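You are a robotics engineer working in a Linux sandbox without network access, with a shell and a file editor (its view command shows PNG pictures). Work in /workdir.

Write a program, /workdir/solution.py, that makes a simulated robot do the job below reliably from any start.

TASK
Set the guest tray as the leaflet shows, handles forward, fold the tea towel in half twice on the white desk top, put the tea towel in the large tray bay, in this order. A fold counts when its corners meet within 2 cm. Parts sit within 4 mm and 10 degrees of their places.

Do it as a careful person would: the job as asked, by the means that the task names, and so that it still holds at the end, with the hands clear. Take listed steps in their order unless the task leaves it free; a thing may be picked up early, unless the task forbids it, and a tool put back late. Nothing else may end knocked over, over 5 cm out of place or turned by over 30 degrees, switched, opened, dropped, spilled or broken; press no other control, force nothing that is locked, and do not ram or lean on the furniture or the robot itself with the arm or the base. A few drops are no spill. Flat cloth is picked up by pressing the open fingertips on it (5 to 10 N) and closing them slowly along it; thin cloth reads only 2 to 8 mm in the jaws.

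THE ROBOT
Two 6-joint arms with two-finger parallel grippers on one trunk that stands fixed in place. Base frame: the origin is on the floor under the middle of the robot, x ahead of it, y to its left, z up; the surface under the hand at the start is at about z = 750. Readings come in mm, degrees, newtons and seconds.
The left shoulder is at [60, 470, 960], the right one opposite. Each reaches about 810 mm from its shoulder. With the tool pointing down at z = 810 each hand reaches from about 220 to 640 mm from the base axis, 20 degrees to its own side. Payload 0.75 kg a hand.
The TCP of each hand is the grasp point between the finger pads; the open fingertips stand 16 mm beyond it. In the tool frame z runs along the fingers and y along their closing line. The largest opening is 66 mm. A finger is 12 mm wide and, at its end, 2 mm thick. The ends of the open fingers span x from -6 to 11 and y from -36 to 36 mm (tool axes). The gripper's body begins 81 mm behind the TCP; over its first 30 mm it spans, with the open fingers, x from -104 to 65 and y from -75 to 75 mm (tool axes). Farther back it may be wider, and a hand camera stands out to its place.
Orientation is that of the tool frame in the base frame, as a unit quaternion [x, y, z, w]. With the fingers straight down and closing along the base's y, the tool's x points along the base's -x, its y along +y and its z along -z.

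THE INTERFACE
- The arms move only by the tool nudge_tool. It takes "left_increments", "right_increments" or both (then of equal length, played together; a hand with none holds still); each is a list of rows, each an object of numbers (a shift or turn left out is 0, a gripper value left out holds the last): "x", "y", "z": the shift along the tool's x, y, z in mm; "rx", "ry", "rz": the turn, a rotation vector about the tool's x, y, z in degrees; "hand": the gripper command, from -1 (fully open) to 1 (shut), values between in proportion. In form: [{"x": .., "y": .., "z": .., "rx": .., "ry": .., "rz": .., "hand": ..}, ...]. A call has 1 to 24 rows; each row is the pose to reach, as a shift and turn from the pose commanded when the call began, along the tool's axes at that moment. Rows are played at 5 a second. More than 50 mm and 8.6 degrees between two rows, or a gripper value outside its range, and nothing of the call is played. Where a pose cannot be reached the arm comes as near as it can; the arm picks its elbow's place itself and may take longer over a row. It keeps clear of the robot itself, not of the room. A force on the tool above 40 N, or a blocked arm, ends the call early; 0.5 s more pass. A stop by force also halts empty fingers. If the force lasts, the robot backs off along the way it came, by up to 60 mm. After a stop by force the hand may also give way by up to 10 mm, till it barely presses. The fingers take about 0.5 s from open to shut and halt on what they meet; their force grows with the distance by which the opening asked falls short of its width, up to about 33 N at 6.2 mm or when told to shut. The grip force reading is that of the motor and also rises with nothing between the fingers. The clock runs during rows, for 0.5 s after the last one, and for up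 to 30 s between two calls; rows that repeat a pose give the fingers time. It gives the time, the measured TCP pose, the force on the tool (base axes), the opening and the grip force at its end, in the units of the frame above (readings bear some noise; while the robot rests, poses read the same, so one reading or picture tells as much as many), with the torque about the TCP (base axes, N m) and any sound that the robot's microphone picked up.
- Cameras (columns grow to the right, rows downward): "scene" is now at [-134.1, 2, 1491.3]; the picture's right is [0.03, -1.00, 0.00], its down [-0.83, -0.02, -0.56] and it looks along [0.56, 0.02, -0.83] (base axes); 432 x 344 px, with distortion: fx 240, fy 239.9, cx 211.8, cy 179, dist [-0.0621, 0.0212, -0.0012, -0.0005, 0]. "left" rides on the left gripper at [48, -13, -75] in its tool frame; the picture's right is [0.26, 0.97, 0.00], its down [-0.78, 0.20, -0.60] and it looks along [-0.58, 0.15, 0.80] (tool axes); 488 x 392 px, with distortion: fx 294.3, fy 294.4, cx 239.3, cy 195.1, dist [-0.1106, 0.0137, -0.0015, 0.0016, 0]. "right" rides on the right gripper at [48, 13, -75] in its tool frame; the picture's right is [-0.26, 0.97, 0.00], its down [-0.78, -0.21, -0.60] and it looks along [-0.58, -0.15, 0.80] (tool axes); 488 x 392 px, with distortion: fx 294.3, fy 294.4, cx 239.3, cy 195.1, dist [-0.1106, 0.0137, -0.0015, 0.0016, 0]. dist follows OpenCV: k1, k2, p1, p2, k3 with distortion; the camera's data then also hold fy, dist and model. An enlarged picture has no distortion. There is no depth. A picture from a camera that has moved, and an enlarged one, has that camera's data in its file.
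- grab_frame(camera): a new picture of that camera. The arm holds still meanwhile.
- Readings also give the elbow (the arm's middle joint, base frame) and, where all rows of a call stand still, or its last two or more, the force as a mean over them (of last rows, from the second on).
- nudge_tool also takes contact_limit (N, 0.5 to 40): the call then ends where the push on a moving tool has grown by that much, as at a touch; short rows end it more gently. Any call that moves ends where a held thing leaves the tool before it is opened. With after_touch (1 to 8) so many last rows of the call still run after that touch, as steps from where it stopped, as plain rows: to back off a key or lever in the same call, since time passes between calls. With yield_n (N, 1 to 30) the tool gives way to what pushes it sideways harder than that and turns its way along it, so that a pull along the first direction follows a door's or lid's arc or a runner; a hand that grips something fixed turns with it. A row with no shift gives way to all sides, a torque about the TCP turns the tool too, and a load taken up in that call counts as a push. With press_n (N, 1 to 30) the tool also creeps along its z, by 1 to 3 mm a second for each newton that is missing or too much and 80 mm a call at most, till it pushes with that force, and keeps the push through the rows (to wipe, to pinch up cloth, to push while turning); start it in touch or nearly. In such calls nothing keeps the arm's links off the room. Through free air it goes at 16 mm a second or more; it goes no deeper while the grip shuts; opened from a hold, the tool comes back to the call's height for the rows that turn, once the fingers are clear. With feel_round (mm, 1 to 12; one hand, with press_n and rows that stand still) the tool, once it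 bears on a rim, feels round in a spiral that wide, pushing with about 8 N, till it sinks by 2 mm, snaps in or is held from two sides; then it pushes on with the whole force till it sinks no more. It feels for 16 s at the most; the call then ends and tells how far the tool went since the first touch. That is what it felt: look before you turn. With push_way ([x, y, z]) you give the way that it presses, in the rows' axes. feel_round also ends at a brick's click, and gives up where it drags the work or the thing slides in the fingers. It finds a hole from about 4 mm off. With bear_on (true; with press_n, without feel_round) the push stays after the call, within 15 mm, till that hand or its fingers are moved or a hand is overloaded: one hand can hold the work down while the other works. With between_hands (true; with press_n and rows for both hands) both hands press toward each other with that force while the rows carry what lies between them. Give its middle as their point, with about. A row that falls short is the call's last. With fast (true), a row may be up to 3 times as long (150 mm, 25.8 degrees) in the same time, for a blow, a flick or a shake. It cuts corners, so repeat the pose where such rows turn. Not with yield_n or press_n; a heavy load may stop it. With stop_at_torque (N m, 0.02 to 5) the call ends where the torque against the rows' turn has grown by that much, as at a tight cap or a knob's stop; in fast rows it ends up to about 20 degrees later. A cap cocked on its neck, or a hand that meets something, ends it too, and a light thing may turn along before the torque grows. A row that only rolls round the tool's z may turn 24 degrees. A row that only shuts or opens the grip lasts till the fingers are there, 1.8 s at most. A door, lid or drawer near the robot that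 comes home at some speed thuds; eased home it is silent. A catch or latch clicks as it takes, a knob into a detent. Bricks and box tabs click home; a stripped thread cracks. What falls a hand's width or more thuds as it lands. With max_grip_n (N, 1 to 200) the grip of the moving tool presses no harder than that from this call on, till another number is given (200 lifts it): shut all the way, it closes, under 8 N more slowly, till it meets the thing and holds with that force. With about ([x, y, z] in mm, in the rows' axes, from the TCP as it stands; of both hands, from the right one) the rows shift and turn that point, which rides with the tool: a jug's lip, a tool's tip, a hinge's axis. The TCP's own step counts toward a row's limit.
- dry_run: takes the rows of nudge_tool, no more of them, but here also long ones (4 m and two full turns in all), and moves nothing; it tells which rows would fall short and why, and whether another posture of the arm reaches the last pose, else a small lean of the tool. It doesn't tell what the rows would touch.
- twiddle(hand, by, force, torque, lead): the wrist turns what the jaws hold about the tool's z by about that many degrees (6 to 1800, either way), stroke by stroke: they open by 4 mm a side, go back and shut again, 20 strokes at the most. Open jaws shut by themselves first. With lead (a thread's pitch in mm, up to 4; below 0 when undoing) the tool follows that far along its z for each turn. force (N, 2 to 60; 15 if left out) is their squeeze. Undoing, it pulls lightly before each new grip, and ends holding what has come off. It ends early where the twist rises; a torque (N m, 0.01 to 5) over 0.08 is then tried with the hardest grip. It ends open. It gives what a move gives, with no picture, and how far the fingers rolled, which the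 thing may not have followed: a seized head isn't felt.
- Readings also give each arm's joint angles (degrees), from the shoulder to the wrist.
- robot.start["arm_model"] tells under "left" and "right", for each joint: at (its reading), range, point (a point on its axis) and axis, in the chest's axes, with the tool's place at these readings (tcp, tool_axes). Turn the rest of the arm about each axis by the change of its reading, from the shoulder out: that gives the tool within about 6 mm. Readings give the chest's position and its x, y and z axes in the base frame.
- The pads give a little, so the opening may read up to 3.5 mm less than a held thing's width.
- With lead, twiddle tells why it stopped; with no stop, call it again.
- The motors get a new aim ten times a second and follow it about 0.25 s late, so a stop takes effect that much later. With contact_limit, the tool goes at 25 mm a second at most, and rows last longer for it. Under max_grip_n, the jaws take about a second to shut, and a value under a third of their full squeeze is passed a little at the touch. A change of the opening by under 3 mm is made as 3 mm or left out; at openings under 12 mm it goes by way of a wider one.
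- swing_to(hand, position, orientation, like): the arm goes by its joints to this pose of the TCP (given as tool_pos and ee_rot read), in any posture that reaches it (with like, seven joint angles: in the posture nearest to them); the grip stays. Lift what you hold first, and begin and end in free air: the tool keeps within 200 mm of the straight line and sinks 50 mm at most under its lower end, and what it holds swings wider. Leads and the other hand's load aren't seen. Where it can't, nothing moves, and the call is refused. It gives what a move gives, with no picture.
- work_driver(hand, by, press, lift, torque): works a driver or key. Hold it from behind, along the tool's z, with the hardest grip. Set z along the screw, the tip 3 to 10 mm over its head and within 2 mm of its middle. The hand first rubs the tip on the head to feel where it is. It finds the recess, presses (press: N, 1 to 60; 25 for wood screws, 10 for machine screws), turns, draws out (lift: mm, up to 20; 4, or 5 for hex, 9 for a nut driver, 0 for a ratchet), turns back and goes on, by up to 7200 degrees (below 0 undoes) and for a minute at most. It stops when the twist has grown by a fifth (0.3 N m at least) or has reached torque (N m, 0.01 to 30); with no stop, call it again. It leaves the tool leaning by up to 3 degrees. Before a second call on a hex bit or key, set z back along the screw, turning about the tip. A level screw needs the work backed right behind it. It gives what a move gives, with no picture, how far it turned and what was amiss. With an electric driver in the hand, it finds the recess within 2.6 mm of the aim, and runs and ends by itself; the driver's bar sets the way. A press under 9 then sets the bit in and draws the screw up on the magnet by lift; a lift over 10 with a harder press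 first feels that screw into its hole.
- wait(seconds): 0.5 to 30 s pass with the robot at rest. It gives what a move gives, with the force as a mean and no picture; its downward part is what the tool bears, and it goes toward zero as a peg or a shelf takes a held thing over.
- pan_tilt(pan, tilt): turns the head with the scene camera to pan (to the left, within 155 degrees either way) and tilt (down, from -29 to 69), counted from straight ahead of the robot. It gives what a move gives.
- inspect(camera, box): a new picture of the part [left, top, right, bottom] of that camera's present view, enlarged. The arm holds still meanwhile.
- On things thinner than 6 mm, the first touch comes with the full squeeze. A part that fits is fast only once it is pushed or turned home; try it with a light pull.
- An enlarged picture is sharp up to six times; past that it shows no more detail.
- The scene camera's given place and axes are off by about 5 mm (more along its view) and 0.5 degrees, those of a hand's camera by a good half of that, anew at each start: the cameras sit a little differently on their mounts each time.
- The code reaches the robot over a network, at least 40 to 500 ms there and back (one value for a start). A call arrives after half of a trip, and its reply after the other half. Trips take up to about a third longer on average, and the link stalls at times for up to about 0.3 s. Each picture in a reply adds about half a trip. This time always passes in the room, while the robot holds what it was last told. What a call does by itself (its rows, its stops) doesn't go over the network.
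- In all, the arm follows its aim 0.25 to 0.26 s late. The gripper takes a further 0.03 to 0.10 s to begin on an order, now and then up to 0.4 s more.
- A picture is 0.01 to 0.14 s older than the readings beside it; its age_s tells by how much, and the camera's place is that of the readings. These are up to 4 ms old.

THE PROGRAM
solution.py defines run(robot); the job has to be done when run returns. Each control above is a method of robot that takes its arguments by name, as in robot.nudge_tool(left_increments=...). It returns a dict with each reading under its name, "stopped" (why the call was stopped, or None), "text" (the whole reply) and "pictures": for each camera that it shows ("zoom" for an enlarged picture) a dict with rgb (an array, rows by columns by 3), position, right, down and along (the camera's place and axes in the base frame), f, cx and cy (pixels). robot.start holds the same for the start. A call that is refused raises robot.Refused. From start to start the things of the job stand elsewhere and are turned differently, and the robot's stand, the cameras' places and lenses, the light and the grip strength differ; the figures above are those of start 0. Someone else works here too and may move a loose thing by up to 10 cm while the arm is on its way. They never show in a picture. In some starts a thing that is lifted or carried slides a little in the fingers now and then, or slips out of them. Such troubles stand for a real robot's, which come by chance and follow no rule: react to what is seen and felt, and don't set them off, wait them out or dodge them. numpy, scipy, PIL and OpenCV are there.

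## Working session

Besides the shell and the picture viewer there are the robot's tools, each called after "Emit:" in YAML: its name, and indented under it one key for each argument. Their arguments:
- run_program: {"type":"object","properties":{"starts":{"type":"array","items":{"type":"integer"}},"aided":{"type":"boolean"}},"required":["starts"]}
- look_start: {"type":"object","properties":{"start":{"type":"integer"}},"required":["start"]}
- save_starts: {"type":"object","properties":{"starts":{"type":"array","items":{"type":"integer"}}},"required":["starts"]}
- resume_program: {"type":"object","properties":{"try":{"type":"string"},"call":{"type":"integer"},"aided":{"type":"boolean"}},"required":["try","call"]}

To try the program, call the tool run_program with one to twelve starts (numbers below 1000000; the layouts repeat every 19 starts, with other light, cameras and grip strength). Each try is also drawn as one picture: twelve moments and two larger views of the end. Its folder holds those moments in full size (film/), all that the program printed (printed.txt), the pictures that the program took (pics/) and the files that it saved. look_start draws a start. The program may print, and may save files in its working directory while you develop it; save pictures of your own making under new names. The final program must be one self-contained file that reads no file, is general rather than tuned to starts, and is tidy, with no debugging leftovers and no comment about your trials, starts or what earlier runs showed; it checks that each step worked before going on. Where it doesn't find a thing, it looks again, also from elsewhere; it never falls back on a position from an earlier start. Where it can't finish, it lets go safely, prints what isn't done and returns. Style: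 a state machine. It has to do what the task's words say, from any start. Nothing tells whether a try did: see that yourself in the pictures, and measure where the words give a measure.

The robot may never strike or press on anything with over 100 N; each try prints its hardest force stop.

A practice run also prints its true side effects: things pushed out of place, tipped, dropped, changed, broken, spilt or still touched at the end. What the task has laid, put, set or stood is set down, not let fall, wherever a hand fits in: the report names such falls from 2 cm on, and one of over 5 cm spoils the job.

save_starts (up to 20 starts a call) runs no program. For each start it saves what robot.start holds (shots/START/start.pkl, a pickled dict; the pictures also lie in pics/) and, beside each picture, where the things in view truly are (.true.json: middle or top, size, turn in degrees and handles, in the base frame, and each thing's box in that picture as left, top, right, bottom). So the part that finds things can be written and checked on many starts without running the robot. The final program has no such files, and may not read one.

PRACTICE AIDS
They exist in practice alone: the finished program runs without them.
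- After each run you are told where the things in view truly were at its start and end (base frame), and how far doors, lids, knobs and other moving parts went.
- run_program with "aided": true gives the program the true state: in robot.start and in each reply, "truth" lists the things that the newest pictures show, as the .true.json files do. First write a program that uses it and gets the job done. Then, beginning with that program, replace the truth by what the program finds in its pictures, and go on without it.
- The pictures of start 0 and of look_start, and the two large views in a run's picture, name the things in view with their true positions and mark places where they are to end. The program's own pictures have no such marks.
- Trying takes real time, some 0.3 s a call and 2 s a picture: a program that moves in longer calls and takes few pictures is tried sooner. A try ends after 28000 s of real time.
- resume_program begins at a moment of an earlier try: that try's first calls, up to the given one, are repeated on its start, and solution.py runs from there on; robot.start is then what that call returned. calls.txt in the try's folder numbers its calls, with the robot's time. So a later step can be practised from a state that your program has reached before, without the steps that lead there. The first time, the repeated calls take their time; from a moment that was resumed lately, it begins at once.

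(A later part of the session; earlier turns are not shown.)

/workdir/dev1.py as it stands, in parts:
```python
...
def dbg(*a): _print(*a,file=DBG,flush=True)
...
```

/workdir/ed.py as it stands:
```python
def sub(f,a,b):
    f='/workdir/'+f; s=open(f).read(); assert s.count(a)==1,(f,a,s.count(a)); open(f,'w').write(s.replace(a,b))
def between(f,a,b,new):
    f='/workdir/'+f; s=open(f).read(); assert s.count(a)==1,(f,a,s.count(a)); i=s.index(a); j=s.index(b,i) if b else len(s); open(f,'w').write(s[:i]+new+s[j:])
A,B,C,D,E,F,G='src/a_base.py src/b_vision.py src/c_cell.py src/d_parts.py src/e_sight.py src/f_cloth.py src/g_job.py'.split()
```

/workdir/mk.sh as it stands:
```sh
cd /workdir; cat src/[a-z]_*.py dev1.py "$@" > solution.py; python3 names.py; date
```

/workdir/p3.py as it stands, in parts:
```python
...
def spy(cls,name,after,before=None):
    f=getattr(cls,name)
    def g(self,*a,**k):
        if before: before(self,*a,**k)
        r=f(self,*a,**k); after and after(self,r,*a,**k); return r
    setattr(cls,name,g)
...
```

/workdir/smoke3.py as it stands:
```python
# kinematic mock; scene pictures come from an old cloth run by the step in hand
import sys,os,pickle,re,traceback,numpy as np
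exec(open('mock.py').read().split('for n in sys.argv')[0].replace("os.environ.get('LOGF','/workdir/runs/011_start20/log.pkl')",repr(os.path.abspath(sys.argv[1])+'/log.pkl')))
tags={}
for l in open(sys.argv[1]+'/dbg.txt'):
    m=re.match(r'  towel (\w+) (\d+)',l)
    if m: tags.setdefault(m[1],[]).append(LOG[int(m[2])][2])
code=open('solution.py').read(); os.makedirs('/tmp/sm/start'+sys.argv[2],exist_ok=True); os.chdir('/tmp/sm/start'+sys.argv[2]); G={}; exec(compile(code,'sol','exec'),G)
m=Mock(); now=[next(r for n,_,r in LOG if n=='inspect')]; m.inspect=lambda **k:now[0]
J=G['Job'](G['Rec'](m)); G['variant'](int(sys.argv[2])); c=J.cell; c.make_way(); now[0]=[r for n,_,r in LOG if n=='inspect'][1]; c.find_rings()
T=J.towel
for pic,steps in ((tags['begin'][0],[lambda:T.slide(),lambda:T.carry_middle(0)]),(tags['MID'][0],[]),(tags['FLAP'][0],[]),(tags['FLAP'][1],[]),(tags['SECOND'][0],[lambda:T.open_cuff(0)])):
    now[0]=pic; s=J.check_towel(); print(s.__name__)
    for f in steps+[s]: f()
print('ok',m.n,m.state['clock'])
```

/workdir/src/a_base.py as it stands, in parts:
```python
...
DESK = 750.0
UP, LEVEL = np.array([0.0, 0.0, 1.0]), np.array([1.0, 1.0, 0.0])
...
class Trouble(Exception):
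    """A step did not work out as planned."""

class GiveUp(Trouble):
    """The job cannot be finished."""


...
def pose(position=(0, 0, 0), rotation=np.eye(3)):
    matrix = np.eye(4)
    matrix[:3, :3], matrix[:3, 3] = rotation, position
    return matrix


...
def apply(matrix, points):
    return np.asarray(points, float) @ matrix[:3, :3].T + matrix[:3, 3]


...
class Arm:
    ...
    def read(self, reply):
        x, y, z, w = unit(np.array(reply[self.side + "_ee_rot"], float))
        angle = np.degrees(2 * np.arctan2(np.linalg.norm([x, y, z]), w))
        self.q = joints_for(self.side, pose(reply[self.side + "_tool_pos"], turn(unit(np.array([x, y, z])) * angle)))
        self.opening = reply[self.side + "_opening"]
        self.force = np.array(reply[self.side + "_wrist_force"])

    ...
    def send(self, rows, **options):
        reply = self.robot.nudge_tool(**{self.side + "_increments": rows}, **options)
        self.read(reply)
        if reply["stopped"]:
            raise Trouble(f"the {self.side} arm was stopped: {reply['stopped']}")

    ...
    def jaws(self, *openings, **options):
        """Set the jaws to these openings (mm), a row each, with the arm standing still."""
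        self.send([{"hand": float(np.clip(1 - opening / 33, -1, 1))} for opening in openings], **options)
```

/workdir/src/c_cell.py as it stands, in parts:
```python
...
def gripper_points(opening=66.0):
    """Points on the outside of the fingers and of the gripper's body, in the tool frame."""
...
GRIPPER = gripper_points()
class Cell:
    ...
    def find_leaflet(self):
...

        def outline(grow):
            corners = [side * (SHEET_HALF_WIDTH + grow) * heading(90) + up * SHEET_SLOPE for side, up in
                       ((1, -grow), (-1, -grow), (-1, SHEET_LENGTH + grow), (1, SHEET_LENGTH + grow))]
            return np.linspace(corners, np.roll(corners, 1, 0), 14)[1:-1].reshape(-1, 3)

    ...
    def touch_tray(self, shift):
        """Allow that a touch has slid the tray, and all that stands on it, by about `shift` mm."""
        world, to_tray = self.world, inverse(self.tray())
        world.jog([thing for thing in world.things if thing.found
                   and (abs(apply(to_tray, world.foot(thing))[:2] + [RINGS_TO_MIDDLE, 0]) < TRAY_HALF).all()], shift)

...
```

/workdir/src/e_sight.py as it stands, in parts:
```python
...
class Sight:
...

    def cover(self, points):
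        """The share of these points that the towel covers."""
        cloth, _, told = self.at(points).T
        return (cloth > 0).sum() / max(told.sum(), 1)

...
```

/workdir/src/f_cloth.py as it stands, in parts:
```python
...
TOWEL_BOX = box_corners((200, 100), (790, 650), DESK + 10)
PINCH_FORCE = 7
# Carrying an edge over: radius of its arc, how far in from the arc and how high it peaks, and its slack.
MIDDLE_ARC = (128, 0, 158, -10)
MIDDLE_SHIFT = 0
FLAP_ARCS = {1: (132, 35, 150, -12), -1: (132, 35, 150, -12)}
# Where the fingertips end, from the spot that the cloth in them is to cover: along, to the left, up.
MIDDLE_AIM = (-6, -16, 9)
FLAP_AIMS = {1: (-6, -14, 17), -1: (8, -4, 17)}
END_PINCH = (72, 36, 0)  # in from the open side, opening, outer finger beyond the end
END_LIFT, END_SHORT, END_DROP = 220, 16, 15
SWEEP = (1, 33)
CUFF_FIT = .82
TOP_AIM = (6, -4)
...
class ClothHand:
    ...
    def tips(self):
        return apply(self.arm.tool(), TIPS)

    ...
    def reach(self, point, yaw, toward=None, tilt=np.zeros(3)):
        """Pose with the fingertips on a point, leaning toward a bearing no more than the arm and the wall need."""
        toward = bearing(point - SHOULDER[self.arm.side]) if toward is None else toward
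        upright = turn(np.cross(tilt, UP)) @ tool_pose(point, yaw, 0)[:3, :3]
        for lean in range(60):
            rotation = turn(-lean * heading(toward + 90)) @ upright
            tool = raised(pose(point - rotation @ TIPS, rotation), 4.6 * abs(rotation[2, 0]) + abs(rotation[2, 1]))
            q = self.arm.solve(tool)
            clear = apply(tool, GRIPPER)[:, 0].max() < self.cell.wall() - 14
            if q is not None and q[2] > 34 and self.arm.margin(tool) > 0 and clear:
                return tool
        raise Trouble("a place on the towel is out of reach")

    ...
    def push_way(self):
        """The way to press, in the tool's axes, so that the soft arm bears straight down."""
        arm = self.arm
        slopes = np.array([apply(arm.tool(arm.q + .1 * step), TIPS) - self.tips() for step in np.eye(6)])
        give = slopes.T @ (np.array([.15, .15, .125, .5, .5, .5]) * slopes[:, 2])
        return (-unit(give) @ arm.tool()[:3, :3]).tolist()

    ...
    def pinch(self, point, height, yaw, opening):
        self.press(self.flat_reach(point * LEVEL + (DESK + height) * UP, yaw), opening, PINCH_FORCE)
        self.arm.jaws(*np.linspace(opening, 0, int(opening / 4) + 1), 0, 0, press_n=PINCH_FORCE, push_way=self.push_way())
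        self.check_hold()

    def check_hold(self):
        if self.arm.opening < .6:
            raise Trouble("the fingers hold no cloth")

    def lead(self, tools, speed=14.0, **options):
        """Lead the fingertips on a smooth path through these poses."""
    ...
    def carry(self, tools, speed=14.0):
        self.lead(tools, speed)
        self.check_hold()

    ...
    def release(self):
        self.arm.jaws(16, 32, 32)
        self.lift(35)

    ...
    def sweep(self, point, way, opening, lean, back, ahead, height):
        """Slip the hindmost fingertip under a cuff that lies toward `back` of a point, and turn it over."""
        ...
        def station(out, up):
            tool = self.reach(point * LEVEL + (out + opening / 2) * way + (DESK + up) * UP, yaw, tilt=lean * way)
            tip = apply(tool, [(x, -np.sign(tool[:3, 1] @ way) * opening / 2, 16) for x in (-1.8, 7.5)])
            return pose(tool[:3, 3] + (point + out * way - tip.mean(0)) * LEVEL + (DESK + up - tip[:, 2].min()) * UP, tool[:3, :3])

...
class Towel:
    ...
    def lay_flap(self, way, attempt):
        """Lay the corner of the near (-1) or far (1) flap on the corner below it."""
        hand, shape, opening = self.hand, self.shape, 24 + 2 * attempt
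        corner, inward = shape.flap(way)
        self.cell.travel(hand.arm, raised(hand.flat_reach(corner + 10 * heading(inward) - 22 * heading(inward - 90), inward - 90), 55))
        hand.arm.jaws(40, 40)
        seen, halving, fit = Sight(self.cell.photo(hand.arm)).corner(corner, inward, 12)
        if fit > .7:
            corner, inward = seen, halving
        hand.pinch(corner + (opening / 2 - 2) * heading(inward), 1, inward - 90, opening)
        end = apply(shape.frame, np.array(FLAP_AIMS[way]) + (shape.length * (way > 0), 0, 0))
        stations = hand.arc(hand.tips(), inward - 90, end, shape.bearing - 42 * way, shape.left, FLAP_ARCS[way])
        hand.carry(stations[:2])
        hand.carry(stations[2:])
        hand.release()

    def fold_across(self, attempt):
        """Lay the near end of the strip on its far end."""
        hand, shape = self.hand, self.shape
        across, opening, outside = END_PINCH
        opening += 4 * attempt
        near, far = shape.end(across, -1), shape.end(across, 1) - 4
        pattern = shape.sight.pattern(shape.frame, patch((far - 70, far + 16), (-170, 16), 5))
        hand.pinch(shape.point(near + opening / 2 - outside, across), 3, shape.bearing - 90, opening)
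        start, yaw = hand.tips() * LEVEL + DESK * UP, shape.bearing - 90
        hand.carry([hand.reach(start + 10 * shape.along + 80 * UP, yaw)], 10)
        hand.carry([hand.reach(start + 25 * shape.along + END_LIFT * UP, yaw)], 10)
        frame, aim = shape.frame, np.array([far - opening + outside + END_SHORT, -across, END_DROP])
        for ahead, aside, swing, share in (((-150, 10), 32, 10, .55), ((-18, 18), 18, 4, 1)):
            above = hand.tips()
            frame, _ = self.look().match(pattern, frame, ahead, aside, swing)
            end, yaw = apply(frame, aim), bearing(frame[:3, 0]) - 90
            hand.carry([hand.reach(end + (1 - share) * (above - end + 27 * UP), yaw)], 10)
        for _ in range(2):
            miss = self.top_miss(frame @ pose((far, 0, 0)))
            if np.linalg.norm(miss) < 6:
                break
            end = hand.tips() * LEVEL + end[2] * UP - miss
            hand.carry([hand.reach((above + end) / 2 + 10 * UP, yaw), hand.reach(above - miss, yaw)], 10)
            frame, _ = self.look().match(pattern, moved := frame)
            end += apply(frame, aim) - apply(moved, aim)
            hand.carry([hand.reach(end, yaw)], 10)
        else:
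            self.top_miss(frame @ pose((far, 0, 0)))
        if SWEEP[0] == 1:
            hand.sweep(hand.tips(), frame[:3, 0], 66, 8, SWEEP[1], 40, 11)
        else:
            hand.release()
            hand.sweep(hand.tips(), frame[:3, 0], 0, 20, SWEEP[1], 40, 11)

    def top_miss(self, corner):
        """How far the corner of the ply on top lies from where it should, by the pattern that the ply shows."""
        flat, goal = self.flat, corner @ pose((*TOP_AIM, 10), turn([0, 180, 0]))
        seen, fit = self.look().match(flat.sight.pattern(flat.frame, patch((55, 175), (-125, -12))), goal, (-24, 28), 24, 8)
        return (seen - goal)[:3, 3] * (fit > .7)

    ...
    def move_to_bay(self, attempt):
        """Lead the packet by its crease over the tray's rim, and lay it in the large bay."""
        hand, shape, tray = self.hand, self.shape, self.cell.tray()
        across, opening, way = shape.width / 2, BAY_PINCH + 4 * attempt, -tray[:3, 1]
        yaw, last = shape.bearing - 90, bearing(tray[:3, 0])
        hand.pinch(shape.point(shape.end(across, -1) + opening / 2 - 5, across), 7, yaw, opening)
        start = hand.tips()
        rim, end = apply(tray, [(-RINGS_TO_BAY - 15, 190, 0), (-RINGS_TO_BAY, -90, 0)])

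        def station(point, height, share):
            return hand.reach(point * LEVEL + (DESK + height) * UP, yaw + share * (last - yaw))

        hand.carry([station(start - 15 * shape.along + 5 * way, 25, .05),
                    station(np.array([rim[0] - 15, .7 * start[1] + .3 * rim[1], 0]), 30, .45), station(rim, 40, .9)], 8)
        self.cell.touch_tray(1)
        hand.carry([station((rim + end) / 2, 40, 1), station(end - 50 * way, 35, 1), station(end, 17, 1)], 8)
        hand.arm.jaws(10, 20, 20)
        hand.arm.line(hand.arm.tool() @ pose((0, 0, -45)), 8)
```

```bash
cd /workdir && grep -h "left the tool" runs/030*/dbg.txt | head -3; cat > /tmp/e.py <<'EOF'
exec(open('/workdir/ed.py').read())
sub(A,'''class GiveUp(Trouble):''','''class Slip(Trouble):
    """Something has left the fingers."""


class GiveUp(Trouble):''')
sub(A,'''            raise Trouble(f"the {self.side} arm was stopped: {reply['stopped']}")''','''            kind = Slip if "left the tool" in reply["stopped"] else Trouble
            raise kind(f"the {self.side} arm was stopped: {reply['stopped']}")''')
between(E,'    def cover(self','    def outline(','')
sub(F,'PINCH_FORCE = 7\n','NARROW_GRIPPER = gripper_points(34)\nPINCH_FORCE = 7\nTWO_PLIES = (2.65, 5.2)  # what the jaws read on a double edge\n')
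sub(F,'apply(tool, GRIPPER)[:, 0]','apply(tool, NARROW_GRIPPER)[:, 0]')
sub(F,'''        self.arm.jaws(*np.linspace(opening, 0, int(opening / 4) + 1), 0, 0, press_n=PINCH_FORCE, push_way=self.push_way())
        self.check_hold()
''','''        try:
            self.gather()
        except Slip:
            self.gather()
        self.check_hold()

    def gather(self):
        """Close the fingers slowly along the cloth."""
        openings = np.linspace(self.arm.opening, 0, round(self.arm.opening / 4) + 1)
        self.arm.jaws(*openings, 0, 0, press_n=PINCH_FORCE, push_way=self.push_way())
''')
sub(F,'{1: (-6, -14, 17), -1: (8, -4, 17)}','{1: (0, -22, 17), -1: (8, -4, 17)}')
sub(F,'-1: (132, 35, 150, -12)}','-1: (135, 35, 150, 3)}')
sub(F,'END_PINCH = (72, 36, 0)','END_PINCH = (72, 39, 0)')
sub(F,'self.shape, 24 + 2 * attempt\n','self.shape, 25 + way + 2 * attempt\n')
sub(F,'''        hand.carry([hand.reach(start + 10 * shape.along + 80 * UP, yaw)], 10)
''','''        if hand.arm.opening > TWO_PLIES[0]:
            hand.carry([hand.reach(start + 10 * shape.along + 80 * UP, yaw)], 10)
        if not TWO_PLIES[0] < hand.arm.opening < TWO_PLIES[1]:
            hand.lead([hand.reach(start - .3 * (hand.tips()[2] - DESK) * shape.along + 8 * UP, yaw)], 8)
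            raise Trouble("the fingers did not get both plies")
''')
sub(F,'''        else:
            self.top_miss(frame @ pose((far, 0, 0)))
        if SWEEP[0] == 1:
            hand.sweep(hand.tips(), frame[:3, 0], 66, 8, SWEEP[1], 40, 11)
        else:
            hand.release()
            hand.sweep(hand.tips(), frame[:3, 0], 0, 20, SWEEP[1], 40, 11)
''','''        hand.sweep(hand.tips(), frame[:3, 0], 66, 8, 33, 40, 11)
''')
sub(F,'SWEEP = (1, 33)\n','BAY_LIFT = 40\n')
between(F,'        hand.carry([station(start - 15 * shape.along','        hand.arm.jaws(10, 20, 20)','''        if BAY_LIFT == 40:
            hand.carry([station(start - 15 * shape.along + 5 * way, 25, .05),
                        station(np.array([rim[0] - 15, .7 * start[1] + .3 * rim[1], 0]), 30, .45), station(rim, 40, .9)], 8)
            hand.carry([station((rim + end) / 2, 40, 1), station(end - 50 * way, 35, 1), station(end, 17, 1)], 8)
        else:
            hand.carry([station(start, BAY_LIFT / 2, 0), station(start + 10 * way, BAY_LIFT, .05)], 8)
            hand.carry([station(np.array([rim[0], .6 * start[1] + .4 * rim[1], 0]), BAY_LIFT, .6), station(rim, BAY_LIFT, 1)], 8)
            back = {110: 60, 160: 115, 230: 190}[BAY_LIFT]
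            hand.carry([station(end - back * way, BAY_LIFT, 1)], 8)
            hand.carry([station(end - .45 * back * way, .55 * BAY_LIFT, 1), station(end, 17, 1)], 8)
        self.cell.touch_tray(1)
''')
EOF
python3 /tmp/e.py
cat > p4.py <<'EOF'
STARTS=[361,362,364,366,367,368,369,370,373,375,376,379]
def variant(n):
    global MIDDLE_SHIFT,BAY_LIFT
    k=STARTS.index(n); MIDDLE_SHIFT=(4,10)[k%2]; BAY_LIFT=(110,160,230)[k%3]; FLAP_AIMS[-1]=(8,(-4,4)[k//2%2],17)
    dbg('VARIANT',MIDDLE_SHIFT,'N',FLAP_AIMS[-1][1],'B',BAY_LIFT)
spy(ClothHand,'carry',stage)
EOF
sh mk.sh p3.py p4.py; for s in 361 362 364; do OMP_NUM_THREADS=1 python3 smoke3.py runs/022_start207 $s 2>&1 | tail -8; done
```

```text
PRINT 88 move_to_bay: the left arm was stopped: stopped in row 6 (left hand): the held thing left the tool; the commanded pose is now the measured one
PRINT 128 move_to_bay: the left arm was stopped: stopped in row 7 (left hand): the held thing left the tool; the commanded pose is now the measured one
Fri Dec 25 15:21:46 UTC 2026
Traceback (most recent call last):
  File "/workdir/smoke3.py", line 14, in <module>
    for f in steps+[s]: f()
                        ~^^
  File "sol", line 1602, in fold_across
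  File "sol", line 1677, in g
  File "sol", line 1441, in fold_across
Trouble: the fingers did not get both plies
Traceback (most recent call last):
  File "/workdir/smoke3.py", line 14, in <module>
    for f in steps+[s]: f()
                        ~^^
  File "sol", line 1602, in fold_across
  File "sol", line 1677, in g
  File "sol", line 1441, in fold_across
Trouble: the fingers did not get both plies
Traceback (most recent call last):
  File "/workdir/smoke3.py", line 14, in <module>
    for f in steps+[s]: f()
                        ~^^
  File "sol", line 1602, in fold_across
  File "sol", line 1677, in g
  File "sol", line 1441, in fold_across
Trouble: the fingers did not get both plies
```

```bash
cd /workdir && cat mock.py | head -50; grep -n opening mock.py
```

```text
import sys,os,pickle,runpy,numpy as np,traceback
from scipy.spatial.transform import Rotation as Ro
LOGF=os.environ.get('LOGF','/workdir/runs/011_start20/log.pkl'); LOG=pickle.load(open(LOGF,'rb'))
class Refused(Exception): pass
class Mock:
    Refused=Refused
    def __init__(s):
        s.start=LOG[0][2]; s.state={k:v for k,v in s.start.items() if k!='pictures'}; s.n=0
    def nudge_tool(s,**k):
        s.n+=1
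        for side in('left','right'):
            rows=k.get(side+'_increments')
            if not rows: continue
            assert len(rows)<=24
            p,R=np.array(s.state[side+'_tool_pos']),Ro.from_quat(s.state[side+'_ee_rot']); lp,lr=np.zeros(3),Ro.identity(); m=3 if k.get('fast') else 1
            for r in rows:
                d=np.array([r.get(a,0) for a in 'xyz']); q=Ro.from_rotvec(np.radians([r.get(a,0) for a in('rx','ry','rz')]))
                if np.linalg.norm(d-lp)>50*m or np.degrees((lr.inv()*q).magnitude())>8.6*m: raise Refused(f'row too far {d-lp} {np.degrees((lr.inv()*q).as_rotvec())}')
                lp,lr=d,q; s.state['clock']+=.2
                if 'hand' in r: s.state[side+'_opening']=max(2.1,33*(1-r['hand']))
            s.state[side+'_tool_pos']=(p+R.apply(lp)).tolist(); s.state[side+'_ee_rot']=(R*lr).as_quat().tolist()
        s.state['clock']+=.7
        return dict(s.state,stopped=None,pictures={})
    def inspect(s,**k): return [r for n,_,r in LOG if n=='inspect'][-1]
    def grab_frame(s,camera): return dict(pictures={camera:s.start['pictures'][camera]})
    def wait(s,seconds): return dict(s.state,stopped=None,pictures={})
for n in sys.argv[1:]:
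    d=f'/tmp/mock/start{n}'; os.makedirs(d,exist_ok=True); os.chdir(d); os.environ['MOCK']='1'; m=Mock()
    try: runpy.run_path('/workdir/solution.py')['run'](m); print(n,'ok',m.n,round(m.state['clock']))
    except Exception: print(n,traceback.format_exc(limit=-3))
20:                if 'hand' in r: s.state[side+'_opening']=max(2.1,33*(1-r['hand']))
```

```bash
cd /workdir && sed -i 's/max(2.1,33/max(3.1,33/' mock.py; for s in 361 362 364; do OMP_NUM_THREADS=1 python3 smoke3.py runs/022_start207 $s 2>&1 | tail -8 | tr '\n' ' '; echo; done
```

```text
carry_middle lay_near_flap lay_near_flap fold_across move_to_bay ok 90 254.99999999999494 
carry_middle lay_near_flap lay_near_flap fold_across move_to_bay ok 92 259.39999999999475 
carry_middle lay_near_flap lay_near_flap fold_across move_to_bay ok 91 260.49999999999466 
```

Emit:
run_program:
  starts: [361,362,364,366,367,368,369,370,373,375,376,379]
  aided: true

```text
start 361: the program ran to its end; ended at 290 s after 129 calls; force stops 0; side effects: none; picture: runs/032_start361/film.png
truly, at the start (base frame, mm): guest tray middle [401.0, 32.0, 760.0], turned -90.0 degrees; red cup holder middle [458.0, -195.0, 776.0], turned 180.0 degrees; small white cup middle [353.0, -282.0, 786.0], turned -87.0 degrees; yellow cup holder middle [294.0, -195.0, 776.0], turned 180.0 degrees; small white cup middle [441.0, -297.0, 786.0], turned -117.0 degrees; green cup holder middle [547.0, -173.0, 776.0], turned 88.0 degrees; small white cup middle [395.0, -429.0, 780.0], turned -55.0 degrees; blue cup holder middle [376.0, -195.0, 776.0], turned 180.0 degrees; small white cup middle [555.0, -249.0, 786.0], turned -85.0 degrees; tea towel middle [478.0, 403.0, 751.0], its own corners [[233.0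, 465.0, 752.0], [337.0, 190.0, 751.0], [725.0, 341.0, 754.0], [615.0, 617.0, 752.0]], 99% lying open; white desk top top [507.0, 34.0, 750.0], turned -90.0 degrees; large tray bay top [346.0, 31.0, 755.0], turned -90.0 degrees; cup board middle [414.0, -250.0, 753.0], turned -90.0 degrees; tray leaflet middle [699.0, -60.0, 883.0], turned -90.0 degrees
truly, at the end (base frame, mm): guest tray middle [401.0, 32.0, 760.0], turned -90.0 degrees; red cup holder middle [458.0, -195.0, 776.0], turned 180.0 degrees; small white cup middle [353.0, -282.0, 786.0], turned -87.0 degrees; yellow cup holder middle [294.0, -195.0, 776.0], turned 180.0 degrees; small white cup middle [441.0, -297.0, 786.0], turned -117.0 degrees; green cup holder middle [547.0, -173.0, 776.0], turned 88.0 degrees; small white cup middle [395.0, -429.0, 780.0], turned -55.0 degrees; blue cup holder middle [376.0, -195.0, 776.0], turned 180.0 degrees; small white cup middle [555.0, -249.0, 786.0], turned -85.0 degrees; tea towel middle [347.0, 12.0, 760.0], its own corners [[272.0, 129.0, 762.0], [270.0, 125.0, 756.0], [282.0, 94.0, 757.0], [272.0, 91.0, 756.0]], 27% lying open; white desk top top [507.0, 34.0, 750.0], turned -90.0 degrees; large tray bay top [346.0, 31.0, 755.0], turned -90.0 degrees; cup board middle [414.0, -250.0, 753.0], turned -90.0 degrees
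gap 38
real 695 cpu 8

start 362: the program ran to its end; ended at 274 s after 118 calls; force stops 0; side effects: none; picture: runs/032_start362/film.png
truly, at the start (base frame, mm): guest tray middle [415.0, 36.0, 760.0], turned -87.0 degrees; red cup holder middle [460.0, -414.0, 770.0], turned 89.0 degrees; small white cup middle [322.0, -282.0, 786.0], turned -82.0 degrees; yellow cup holder middle [599.0, -400.0, 770.0], turned -87.0 degrees; small white cup middle [362.0, -413.0, 780.0], turned -138.0 degrees; green cup holder middle [540.0, -195.0, 776.0], turned 180.0 degrees; small white cup middle [484.0, -293.0, 786.0], turned 28.0 degrees; blue cup holder middle [376.0, -195.0, 776.0], turned 180.0 degrees; small white cup middle [460.0, -173.0, 786.0], turned 16.0 degrees; tea towel middle [515.0, 358.0, 751.0], its own corners [[315.0, 513.0, 752.0], [301.0, 219.0, 751.0], [718.0, 202.0, 754.0], [727.0, 500.0, 752.0]], 99% lying open; white desk top top [507.0, 34.0, 750.0], turned -90.0 degrees; large tray bay top [361.0, 33.0, 755.0], turned -87.0 degrees; cup board middle [414.0, -250.0, 753.0], turned -90.0 degrees; tray leaflet middle [702.0, -59.0, 883.0], turned -88.0 degrees
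truly, at the end (base frame, mm): guest tray middle [415.0, 36.0, 760.0], turned -87.0 degrees; red cup holder middle [460.0, -414.0, 770.0], turned 89.0 degrees; small white cup middle [322.0, -282.0, 786.0], turned -82.0 degrees; yellow cup holder middle [599.0, -400.0, 770.0], turned -87.0 degrees; small white cup middle [362.0, -413.0, 780.0], turned -138.0 degrees; green cup holder middle [540.0, -195.0, 776.0], turned 180.0 degrees; small white cup middle [484.0, -293.0, 786.0], turned 28.0 degrees; blue cup holder middle [376.0, -195.0, 776.0], turned 180.0 degrees; small white cup middle [460.0, -173.0, 786.0], turned 16.0 degrees; tea towel middle [365.0, 10.0, 760.0], its own corners [[277.0, 94.0, 769.0], [281.0, 94.0, 756.0], [279.0, 91.0, 761.0], [295.0, 105.0, 756.0]], 25% lying open; white desk top top [507.0, 34.0, 750.0], turned -90.0 degrees; large tray bay top [361.0, 33.0, 755.0], turned -87.0 degrees; cup board middle [414.0, -250.0, 753.0], turned -90.0 degrees
gap 21
real 641 cpu 8

start 364: the program ran to its end; ended at 403 s after 163 calls; force stops 0; side effects: none; picture: runs/032_start364/film.png
truly, at the start (base frame, mm): guest tray middle [401.0, 16.0, 760.0], turned -89.0 degrees; red cup holder middle [472.0, -419.0, 770.0], turned -106.0 degrees; small white cup middle [294.0, -300.0, 786.0], turned -90.0 degrees; yellow cup holder middle [294.0, -195.0, 776.0], turned 180.0 degrees; small white cup middle [460.0, -302.0, 786.0], turned -69.0 degrees; green cup holder middle [478.0, -196.0, 776.0], turned 119.0 degrees; small white cup middle [674.0, -350.0, 780.0], turned 1.0 degrees; blue cup holder middle [376.0, -195.0, 776.0], turned 180.0 degrees; small white cup middle [540.0, -300.0, 786.0], turned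 -90.0 degrees; tea towel middle [502.0, 405.0, 751.0], its own corners [[327.0, 587.0, 752.0], [270.0, 297.0, 751.0], [680.0, 222.0, 754.0], [732.0, 515.0, 752.0]], 99% lying open; white desk top top [507.0, 34.0, 750.0], turned -90.0 degrees; large tray bay top [346.0, 15.0, 755.0], turned -89.0 degrees; cup board middle [414.0, -250.0, 753.0], turned -90.0 degrees
truly, at the end (base frame, mm): guest tray middle [401.0, 16.0, 760.0], turned -89.0 degrees; red cup holder middle [472.0, -419.0, 770.0], turned -106.0 degrees; small white cup middle [294.0, -300.0, 786.0], turned -90.0 degrees; yellow cup holder middle [294.0, -195.0, 776.0], turned 180.0 degrees; small white cup middle [460.0, -302.0, 786.0], turned -69.0 degrees; green cup holder middle [478.0, -196.0, 776.0], turned 119.0 degrees; small white cup middle [674.0, -350.0, 780.0], turned 1.0 degrees; blue cup holder middle [376.0, -195.0, 776.0], turned 180.0 degrees; small white cup middle [540.0, -300.0, 786.0], turned -90.0 degrees; tea towel middle [345.0, -27.0, 764.0], its own corners [[249.0, 38.0, 758.0], [274.0, 61.0, 756.0], [260.0, 39.0, 756.0], [278.0, 9.0, 756.0]], 22% lying open; white desk top top [507.0, 34.0, 750.0], turned -90.0 degrees; large tray bay top [346.0, 15.0, 755.0], turned -89.0 degrees; cup board middle [414.0, -250.0, 753.0], turned -90.0 degrees
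fold_across: the fingers did not get both plies
gap 52
real 838 cpu 10

start 366: the program ran to its end; ended at 264 s after 116 calls; force stops 0; side effects: none; picture: runs/032_start366/film.png
truly, at the start (base frame, mm): guest tray middle [409.0, 30.0, 760.0], turned -94.0 degrees; red cup holder middle [458.0, -195.0, 776.0], turned 180.0 degrees; small white cup middle [396.0, -416.0, 780.0], turned 88.0 degrees; yellow cup holder middle [294.0, -195.0, 776.0], turned 180.0 degrees; small white cup middle [377.0, -239.0, 786.0], turned -73.0 degrees; green cup holder middle [540.0, -195.0, 776.0], turned 180.0 degrees; small white cup middle [539.0, -286.0, 786.0], turned -11.0 degrees; blue cup holder middle [487.0, -430.0, 770.0], turned -19.0 degrees; small white cup middle [675.0, -388.0, 780.0], turned 112.0 degrees; tea towel middle [488.0, 351.0, 751.0], its own corners [[265.0, 469.0, 752.0], [300.0, 178.0, 756.0], [714.0, 232.0, 754.0], [672.0, 526.0, 752.0]], 99% lying open; white desk top top [507.0, 34.0, 750.0], turned -90.0 degrees; large tray bay top [355.0, 34.0, 755.0], turned -94.0 degrees
truly, at the end (base frame, mm): guest tray middle [416.0, 35.0, 760.0], turned -97.0 degrees; red cup holder middle [458.0, -195.0, 776.0], turned 180.0 degrees; small white cup middle [396.0, -416.0, 780.0], turned 88.0 degrees; yellow cup holder middle [294.0, -195.0, 776.0], turned 180.0 degrees; small white cup middle [377.0, -239.0, 786.0], turned -73.0 degrees; green cup holder middle [540.0, -195.0, 776.0], turned 180.0 degrees; small white cup middle [539.0, -286.0, 786.0], turned -11.0 degrees; blue cup holder middle [487.0, -430.0, 770.0], turned -19.0 degrees; small white cup middle [675.0, -388.0, 780.0], turned 112.0 degrees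; tea towel middle [354.0, 20.0, 759.0], its own corners [[289.0, 120.0, 775.0], [294.0, 124.0, 766.0], [286.0, 111.0, 769.0], [286.0, 121.0, 756.0]], 25% lying open; white desk top top [507.0, 34.0, 750.0], turned -90.0 degrees; large tray bay top [362.0, 42.0, 755.0], turned -97.0 degrees; cup board middle [414.0, -250.0, 753.0], turned -90.0 degrees
gap 15
real 634 cpu 8

start 367: the program ran to its end; ended at 243 s after 115 calls; force stops 0; side effects: none; picture: runs/032_start367/film.png
truly, at the start (base frame, mm): guest tray middle [364.0, -30.0, 760.0], turned -90.0 degrees; red cup holder middle [281.0, -451.0, 770.0], turned 72.0 degrees; small white cup middle [244.0, -350.0, 786.0], turned -90.0 degrees; yellow cup holder middle [244.0, -245.0, 776.0], turned -180.0 degrees; small white cup middle [384.0, -339.0, 786.0], turned 169.0 degrees; green cup holder middle [439.0, -239.0, 776.0], turned 55.0 degrees; small white cup middle [450.0, -468.0, 780.0], turned 2.0 degrees; blue cup holder middle [326.0, -245.0, 776.0], turned -180.0 degrees; small white cup middle [666.0, -360.0, 780.0], turned -66.0 degrees; tea towel middle [487.0, 371.0, 751.0], its own corners [[303.0, 545.0, 752.0], [260.0, 253.0, 751.0], [673.0, 196.0, 754.0], [712.0, 491.0, 752.0]], 99% lying open; white desk top top [457.0, -16.0, 750.0], turned -90.0 degrees; large tray bay top [310.0, -30.0, 755.0], turned -90.0 degrees; cup board middle [364.0, -300.0, 753.0], turned -90.0 degrees; tray leaflet middle [648.0, -92.0, 883.0], turned -88.0 degrees
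truly, at the end (base frame, mm): guest tray middle [364.0, -30.0, 760.0], turned -90.0 degrees; red cup holder middle [281.0, -451.0, 770.0], turned 72.0 degrees; small white cup middle [244.0, -350.0, 786.0], turned -90.0 degrees; yellow cup holder middle [244.0, -245.0, 776.0], turned -180.0 degrees; small white cup middle [384.0, -339.0, 786.0], turned 169.0 degrees; green cup holder middle [439.0, -239.0, 776.0], turned 55.0 degrees; small white cup middle [450.0, -468.0, 780.0], turned 2.0 degrees; blue cup holder middle [326.0, -245.0, 776.0], turned -180.0 degrees; small white cup middle [666.0, -360.0, 780.0], turned -66.0 degrees; tea towel middle [482.0, 440.0, 754.0], its own corners [[304.0, 550.0, 751.0], [302.0, 537.0, 759.0], [507.0, 330.0, 762.0], [712.0, 476.0, 752.0]], 52% lying open; white desk top top [457.0, -16.0, 750.0], turned -90.0 degrees; large tray bay top [310.0, -30.0, 755.0], turned -90.0 degrees; cup board middle [364.0, -300.0, 753.0], turned -90.0 degrees
lay_far_flap: a place on the towel is out of reach
lay_far_flap: a place on the towel is out of reach
lay_far_flap: a place on the towel is out of reach
lay_far_flap: a place on the towel is out of reach
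lay_far_flap: laying the far corner did not work
gap 415
real 426 cpu 7

start 368: the program ran to its end; ended at 371 s after 150 calls; force stops 0; side effects: none; picture: runs/032_start368/film.png
truly, at the start (base frame, mm): guest tray middle [400.0, 49.0, 760.0], turned -93.0 degrees; red cup holder middle [450.0, -175.0, 776.0], turned 179.0 degrees; small white cup middle [455.0, -429.0, 780.0], turned 83.0 degrees; yellow cup holder middle [287.0, -172.0, 776.0], turned 179.0 degrees; small white cup middle [458.0, -267.0, 786.0], turned -6.0 degrees; green cup holder middle [643.0, -411.0, 770.0], turned 89.0 degrees; small white cup middle [542.0, -251.0, 786.0], turned 152.0 degrees; blue cup holder middle [365.0, -169.0, 776.0], turned 9.0 degrees; small white cup middle [546.0, -170.0, 786.0], turned -87.0 degrees; tea towel middle [496.0, 405.0, 751.0], its own corners [[340.0, 605.0, 752.0], [253.0, 323.0, 751.0], [653.0, 204.0, 754.0], [735.0, 490.0, 752.0]], 99% lying open; white desk top top [507.0, 34.0, 750.0], turned -90.0 degrees; large tray bay top [346.0, 52.0, 755.0], turned -93.0 degrees; cup board middle [405.0, -229.0, 753.0], turned -91.0 degrees; tray leaflet middle [705.0, -51.0, 883.0], turned -89.0 degrees
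truly, at the end (base frame, mm): guest tray middle [400.0, 49.0, 760.0], turned -93.0 degrees; red cup holder middle [450.0, -175.0, 776.0], turned 179.0 degrees; small white cup middle [455.0, -429.0, 780.0], turned 83.0 degrees; yellow cup holder middle [287.0, -172.0, 776.0], turned 179.0 degrees; small white cup middle [458.0, -267.0, 786.0], turned -6.0 degrees; green cup holder middle [643.0, -411.0, 770.0], turned 89.0 degrees; small white cup middle [542.0, -251.0, 786.0], turned 152.0 degrees; blue cup holder middle [365.0, -169.0, 776.0], turned 9.0 degrees; small white cup middle [546.0, -170.0, 786.0], turned -87.0 degrees; tea towel middle [356.0, 19.0, 764.0], its own corners [[275.0, 113.0, 759.0], [293.0, 105.0, 756.0], [290.0, 89.0, 757.0], [289.0, 80.0, 756.0]], 23% lying open; white desk top top [507.0, 34.0, 750.0], turned -90.0 degrees; large tray bay top [346.0, 52.0, 755.0], turned -93.0 degrees; cup board middle [405.0, -229.0, 753.0], turned -91.0 degrees
gap 36
real 765 cpu 9

start 369: the program ran to its end; ended at 323 s after 125 calls; force stops 0; side effects: none; picture: runs/032_start369/film.png
truly, at the start (base frame, mm): guest tray middle [368.0, -18.0, 760.0], turned -87.0 degrees; red cup holder middle [415.0, -346.0, 776.0], turned -95.0 degrees; small white cup middle [249.0, -481.0, 780.0], turned 68.0 degrees; yellow cup holder middle [244.0, -245.0, 776.0], turned 180.0 degrees; small white cup middle [326.0, -350.0, 786.0], turned -90.0 degrees; green cup holder middle [456.0, -252.0, 776.0], turned 19.0 degrees; small white cup middle [334.0, -480.0, 780.0], turned -171.0 degrees; blue cup holder middle [329.0, -236.0, 776.0], turned -94.0 degrees; small white cup middle [621.0, -379.0, 780.0], turned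 63.0 degrees; tea towel middle [464.0, 397.0, 751.0], its own corners [[247.0, 527.0, 752.0], [268.0, 233.0, 751.0], [684.0, 267.0, 754.0], [657.0, 563.0, 752.0]], 99% lying open; white desk top top [457.0, -16.0, 750.0], turned -90.0 degrees; large tray bay top [314.0, -20.0, 755.0], turned -87.0 degrees; cup board middle [364.0, -300.0, 753.0], turned -90.0 degrees; tray leaflet middle [651.0, -101.0, 883.0], turned -90.0 degrees
truly, at the end (base frame, mm): guest tray middle [368.0, -18.0, 760.0], turned -87.0 degrees; red cup holder middle [415.0, -346.0, 776.0], turned -95.0 degrees; small white cup middle [249.0, -481.0, 780.0], turned 68.0 degrees; yellow cup holder middle [244.0, -245.0, 776.0], turned 180.0 degrees; small white cup middle [326.0, -350.0, 786.0], turned -90.0 degrees; green cup holder middle [456.0, -252.0, 776.0], turned 19.0 degrees; small white cup middle [334.0, -480.0, 780.0], turned -171.0 degrees; blue cup holder middle [329.0, -236.0, 776.0], turned -94.0 degrees; small white cup middle [621.0, -379.0, 780.0], turned 63.0 degrees; tea towel middle [315.0, -39.0, 760.0], its own corners [[229.0, 51.0, 770.0], [242.0, 51.0, 757.0], [241.0, 53.0, 760.0], [232.0, 51.0, 756.0]], 25% lying open; white desk top top [457.0, -16.0, 750.0], turned -90.0 degrees; large tray bay top [314.0, -20.0, 755.0], turned -87.0 degrees; cup board middle [364.0, -300.0, 753.0], turned -90.0 degrees
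gap 13
real 712 cpu 8

start 370: the program ran to its end; ended at 386 s after 159 calls; force stops 0; side effects: none; picture: runs/032_start370/film.png
truly, at the start (base frame, mm): guest tray middle [370.0, -31.0, 760.0], turned -87.0 degrees; red cup holder middle [408.0, -245.0, 776.0], turned 180.0 degrees; small white cup middle [266.0, -355.0, 786.0], turned -90.0 degrees; yellow cup holder middle [244.0, -245.0, 776.0], turned 180.0 degrees; small white cup middle [468.0, -463.0, 780.0], turned 154.0 degrees; green cup holder middle [490.0, -245.0, 776.0], turned 180.0 degrees; small white cup middle [351.0, -343.0, 786.0], turned 120.0 degrees; blue cup holder middle [326.0, -245.0, 776.0], turned 180.0 degrees; small white cup middle [490.0, -350.0, 786.0], turned -90.0 degrees; tea towel middle [444.0, 373.0, 751.0], its own corners [[221.0, 493.0, 752.0], [256.0, 200.0, 751.0], [670.0, 253.0, 754.0], [629.0, 548.0, 752.0]], 99% lying open; white desk top top [457.0, -16.0, 750.0], turned -90.0 degrees; large tray bay top [316.0, -33.0, 755.0], turned -87.0 degrees; cup board middle [364.0, -300.0, 753.0], turned -90.0 degrees; tray leaflet middle [659.0, -105.0, 883.0], turned -90.0 degrees
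truly, at the end (base frame, mm): guest tray middle [370.0, -31.0, 760.0], turned -87.0 degrees; red cup holder middle [408.0, -245.0, 776.0], turned 180.0 degrees; small white cup middle [266.0, -355.0, 786.0], turned -90.0 degrees; yellow cup holder middle [244.0, -245.0, 776.0], turned 180.0 degrees; small white cup middle [468.0, -463.0, 780.0], turned 154.0 degrees; green cup holder middle [490.0, -245.0, 776.0], turned 180.0 degrees; small white cup middle [351.0, -343.0, 786.0], turned 120.0 degrees; blue cup holder middle [326.0, -245.0, 776.0], turned 180.0 degrees; small white cup middle [490.0, -350.0, 786.0], turned -90.0 degrees; tea towel middle [318.0, -54.0, 762.0], its own corners [[219.0, 17.0, 762.0], [234.0, 23.0, 756.0], [239.0, 28.0, 757.0], [236.0, 27.0, 756.0]], 24% lying open; white desk top top [457.0, -16.0, 750.0], turned -90.0 degrees; large tray bay top [316.0, -33.0, 755.0], turned -87.0 degrees; cup board middle [364.0, -300.0, 753.0], turned -90.0 degrees
lay_far_flap: the fingers hold no cloth
fold_across: the fingers did not get both plies
gap 23
real 875 cpu 10

start 373: the program ran to its end; ended at 282 s after 114 calls; force stops 0; side effects: none; picture: runs/032_start373/film.png
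truly, at the start (base frame, mm): guest tray middle [403.0, 24.0, 760.0], turned -91.0 degrees; red cup holder middle [435.0, -192.0, 776.0], turned -179.0 degrees; small white cup middle [292.0, -403.0, 780.0], turned 45.0 degrees; yellow cup holder middle [271.0, -194.0, 776.0], turned -179.0 degrees; small white cup middle [394.0, -293.0, 786.0], turned -80.0 degrees; green cup holder middle [517.0, -191.0, 776.0], turned -179.0 degrees; small white cup middle [459.0, -427.0, 780.0], turned -161.0 degrees; blue cup holder middle [353.0, -193.0, 776.0], turned -179.0 degrees; small white cup middle [497.0, -279.0, 786.0], turned 87.0 degrees; tea towel middle [527.0, 429.0, 751.0], its own corners [[289.0, 517.0, 752.0], [364.0, 232.0, 751.0], [767.0, 342.0, 754.0], [686.0, 628.0, 752.0]], 99% lying open; white desk top top [507.0, 35.0, 750.0], turned -90.0 degrees; large tray bay top [349.0, 24.0, 755.0], turned -91.0 degrees; cup board middle [392.0, -247.0, 753.0], turned -89.0 degrees; tray leaflet middle [705.0, -74.0, 883.0], turned -92.0 degrees
truly, at the end (base frame, mm): guest tray middle [403.0, 24.0, 760.0], turned -91.0 degrees; red cup holder middle [435.0, -192.0, 776.0], turned -179.0 degrees; small white cup middle [292.0, -403.0, 780.0], turned 45.0 degrees; yellow cup holder middle [271.0, -194.0, 776.0], turned -179.0 degrees; small white cup middle [394.0, -293.0, 786.0], turned -80.0 degrees; green cup holder middle [517.0, -191.0, 776.0], turned -179.0 degrees; small white cup middle [459.0, -427.0, 780.0], turned -161.0 degrees; blue cup holder middle [353.0, -193.0, 776.0], turned -179.0 degrees; small white cup middle [497.0, -279.0, 786.0], turned 87.0 degrees; tea towel middle [353.0, -13.0, 763.0], its own corners [[270.0, 82.0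, 763.0], [286.0, 76.0, 756.0], [275.0, 56.0, 761.0], [278.0, 57.0, 756.0]], 23% lying open; white desk top top [507.0, 35.0, 750.0], turned -90.0 degrees; large tray bay top [349.0, 24.0, 755.0], turned -91.0 degrees; cup board middle [392.0, -247.0, 753.0], turned -89.0 degrees
gap 26
real 623 cpu 7

start 375: the program ran to its end; ended at 313 s after 116 calls; force stops 0; side effects: none; picture: runs/032_start375/film.png
truly, at the start (base frame, mm): guest tray middle [405.0, 44.0, 760.0], turned -86.0 degrees; red cup holder middle [446.0, -180.0, 776.0], turned -177.0 degrees; small white cup middle [288.0, -294.0, 786.0], turned -87.0 degrees; yellow cup holder middle [343.0, -186.0, 776.0], turned -99.0 degrees; small white cup middle [455.0, -279.0, 786.0], turned 162.0 degrees; green cup holder middle [528.0, -176.0, 776.0], turned -177.0 degrees; small white cup middle [708.0, -313.0, 780.0], turned -93.0 degrees; blue cup holder middle [361.0, -444.0, 770.0], turned 46.0 degrees; small white cup middle [544.0, -401.0, 780.0], turned -147.0 degrees; tea towel middle [484.0, 404.0, 751.0], its own corners [[312.0, 589.0, 752.0], [251.0, 301.0, 751.0], [659.0, 218.0, 754.0], [716.0, 510.0, 752.0]], 99% lying open; white desk top top [507.0, 34.0, 750.0], turned -90.0 degrees; large tray bay top [350.0, 40.0, 755.0], turned -86.0 degrees; cup board middle [405.0, -237.0, 753.0], turned -87.0 degrees; tray leaflet middle [704.0, -42.0, 883.0], turned -91.0 degrees
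truly, at the end (base frame, mm): guest tray middle [405.0, 44.0, 760.0], turned -86.0 degrees; red cup holder middle [446.0, -180.0, 776.0], turned -177.0 degrees; small white cup middle [288.0, -294.0, 786.0], turned -87.0 degrees; yellow cup holder middle [343.0, -186.0, 776.0], turned -99.0 degrees; small white cup middle [455.0, -279.0, 786.0], turned 162.0 degrees; green cup holder middle [528.0, -176.0, 776.0], turned -177.0 degrees; small white cup middle [708.0, -313.0, 780.0], turned -93.0 degrees; blue cup holder middle [361.0, -444.0, 770.0], turned 46.0 degrees; small white cup middle [544.0, -401.0, 780.0], turned -147.0 degrees; tea towel middle [357.0, 16.0, 760.0], its own corners [[280.0, 109.0, 771.0], [290.0, 111.0, 759.0], [281.0, 109.0, 757.0], [283.0, 113.0, 756.0]], 25% lying open; white desk top top [507.0, 34.0, 750.0], turned -90.0 degrees; large tray bay top [350.0, 40.0, 755.0], turned -86.0 degrees; cup board middle [405.0, -237.0, 753.0], turned -87.0 degrees
gap 10
real 731 cpu 7

start 376: the program ran to its end; ended at 277 s after 121 calls; force stops 0; side effects: none; picture: runs/032_start376/film.png
truly, at the start (base frame, mm): guest tray middle [403.0, 18.0, 760.0], turned -89.0 degrees; red cup holder middle [458.0, -195.0, 776.0], turned 180.0 degrees; small white cup middle [485.0, -422.0, 780.0], turned -79.0 degrees; yellow cup holder middle [294.0, -195.0, 776.0], turned 180.0 degrees; small white cup middle [355.0, -329.0, 786.0], turned 89.0 degrees; green cup holder middle [540.0, -195.0, 776.0], turned 180.0 degrees; small white cup middle [458.0, -300.0, 786.0], turned -90.0 degrees; blue cup holder middle [376.0, -195.0, 776.0], turned 180.0 degrees; small white cup middle [540.0, -300.0, 786.0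], turned -90.0 degrees; tea towel middle [546.0, 355.0, 751.0], its own corners [[322.0, 473.0, 752.0], [360.0, 180.0, 751.0], [773.0, 237.0, 754.0], [729.0, 531.0, 752.0]], 99% lying open; white desk top top [507.0, 34.0, 750.0], turned -90.0 degrees; large tray bay top [348.0, 17.0, 755.0], turned -89.0 degrees; cup board middle [414.0, -250.0, 753.0], turned -90.0 degrees; tray leaflet middle [703.0, -64.0, 883.0], turned -90.0 degrees
truly, at the end (base frame, mm): guest tray middle [403.0, 18.0, 760.0], turned -89.0 degrees; red cup holder middle [458.0, -195.0, 776.0], turned 180.0 degrees; small white cup middle [485.0, -422.0, 780.0], turned -79.0 degrees; yellow cup holder middle [294.0, -195.0, 776.0], turned 180.0 degrees; small white cup middle [355.0, -329.0, 786.0], turned 89.0 degrees; green cup holder middle [540.0, -195.0, 776.0], turned 180.0 degrees; small white cup middle [458.0, -300.0, 786.0], turned -90.0 degrees; blue cup holder middle [376.0, -195.0, 776.0], turned 180.0 degrees; small white cup middle [540.0, -300.0, 786.0], turned -90.0 degrees; tea towel middle [353.0, -3.0, 761.0], its own corners [[284.0, 92.0, 769.0], [295.0, 92.0, 760.0], [283.0, 95.0, 767.0], [280.0, 98.0, 756.0]], 25% lying open; white desk top top [507.0, 34.0, 750.0], turned -90.0 degrees; large tray bay top [348.0, 17.0, 755.0], turned -89.0 degrees; cup board middle [414.0, -250.0, 753.0], turned -90.0 degrees
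gap 16
real 647 cpu 8

start 379: the program ran to its end; ended at 399 s after 150 calls; force stops 0; side effects: none; picture: runs/032_start379/film.png
truly, at the start (base frame, mm): guest tray middle [406.0, 33.0, 760.0], turned -89.0 degrees; red cup holder middle [474.0, -191.0, 776.0], turned -31.0 degrees; small white cup middle [341.0, -314.0, 786.0], turned 82.0 degrees; yellow cup holder middle [294.0, -195.0, 776.0], turned 180.0 degrees; small white cup middle [402.0, -420.0, 780.0], turned -105.0 degrees; green cup holder middle [506.0, -434.0, 770.0], turned 142.0 degrees; small white cup middle [458.0, -300.0, 786.0], turned -90.0 degrees; blue cup holder middle [376.0, -195.0, 776.0], turned 180.0 degrees; small white cup middle [540.0, -300.0, 786.0], turned -90.0 degrees; tea towel middle [474.0, 395.0, 751.0], its own corners [[293.0, 572.0, 752.0], [245.0, 281.0, 751.0], [657.0, 217.0, 754.0], [701.0, 511.0, 752.0]], 99% lying open; white desk top top [507.0, 35.0, 750.0], turned -90.0 degrees; large tray bay top [352.0, 32.0, 755.0], turned -89.0 degrees; cup board middle [414.0, -250.0, 753.0], turned -90.0 degrees; tray leaflet middle [691.0, -55.0, 883.0], turned -90.0 degrees
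truly, at the end (base frame, mm): guest tray middle [406.0, 33.0, 760.0], turned -89.0 degrees; red cup holder middle [474.0, -191.0, 776.0], turned -31.0 degrees; small white cup middle [341.0, -314.0, 786.0], turned 82.0 degrees; yellow cup holder middle [294.0, -195.0, 776.0], turned 180.0 degrees; small white cup middle [402.0, -420.0, 780.0], turned -105.0 degrees; green cup holder middle [506.0, -434.0, 770.0], turned 142.0 degrees; small white cup middle [458.0, -300.0, 786.0], turned -90.0 degrees; blue cup holder middle [376.0, -195.0, 776.0], turned 180.0 degrees; small white cup middle [540.0, -300.0, 786.0], turned -90.0 degrees; tea towel middle [358.0, -10.0, 763.0], its own corners [[274.0, 87.0, 760.0], [291.0, 80.0, 756.0], [285.0, 59.0, 756.0], [287.0, 51.0, 756.0]], 23% lying open; white desk top top [507.0, 35.0, 750.0], turned -90.0 degrees; large tray bay top [352.0, 32.0, 755.0], turned -89.0 degrees; cup board middle [414.0, -250.0, 753.0], turned -90.0 degrees
fold_across: the fingers did not get both plies
gap 38
real 780 cpu 9
```

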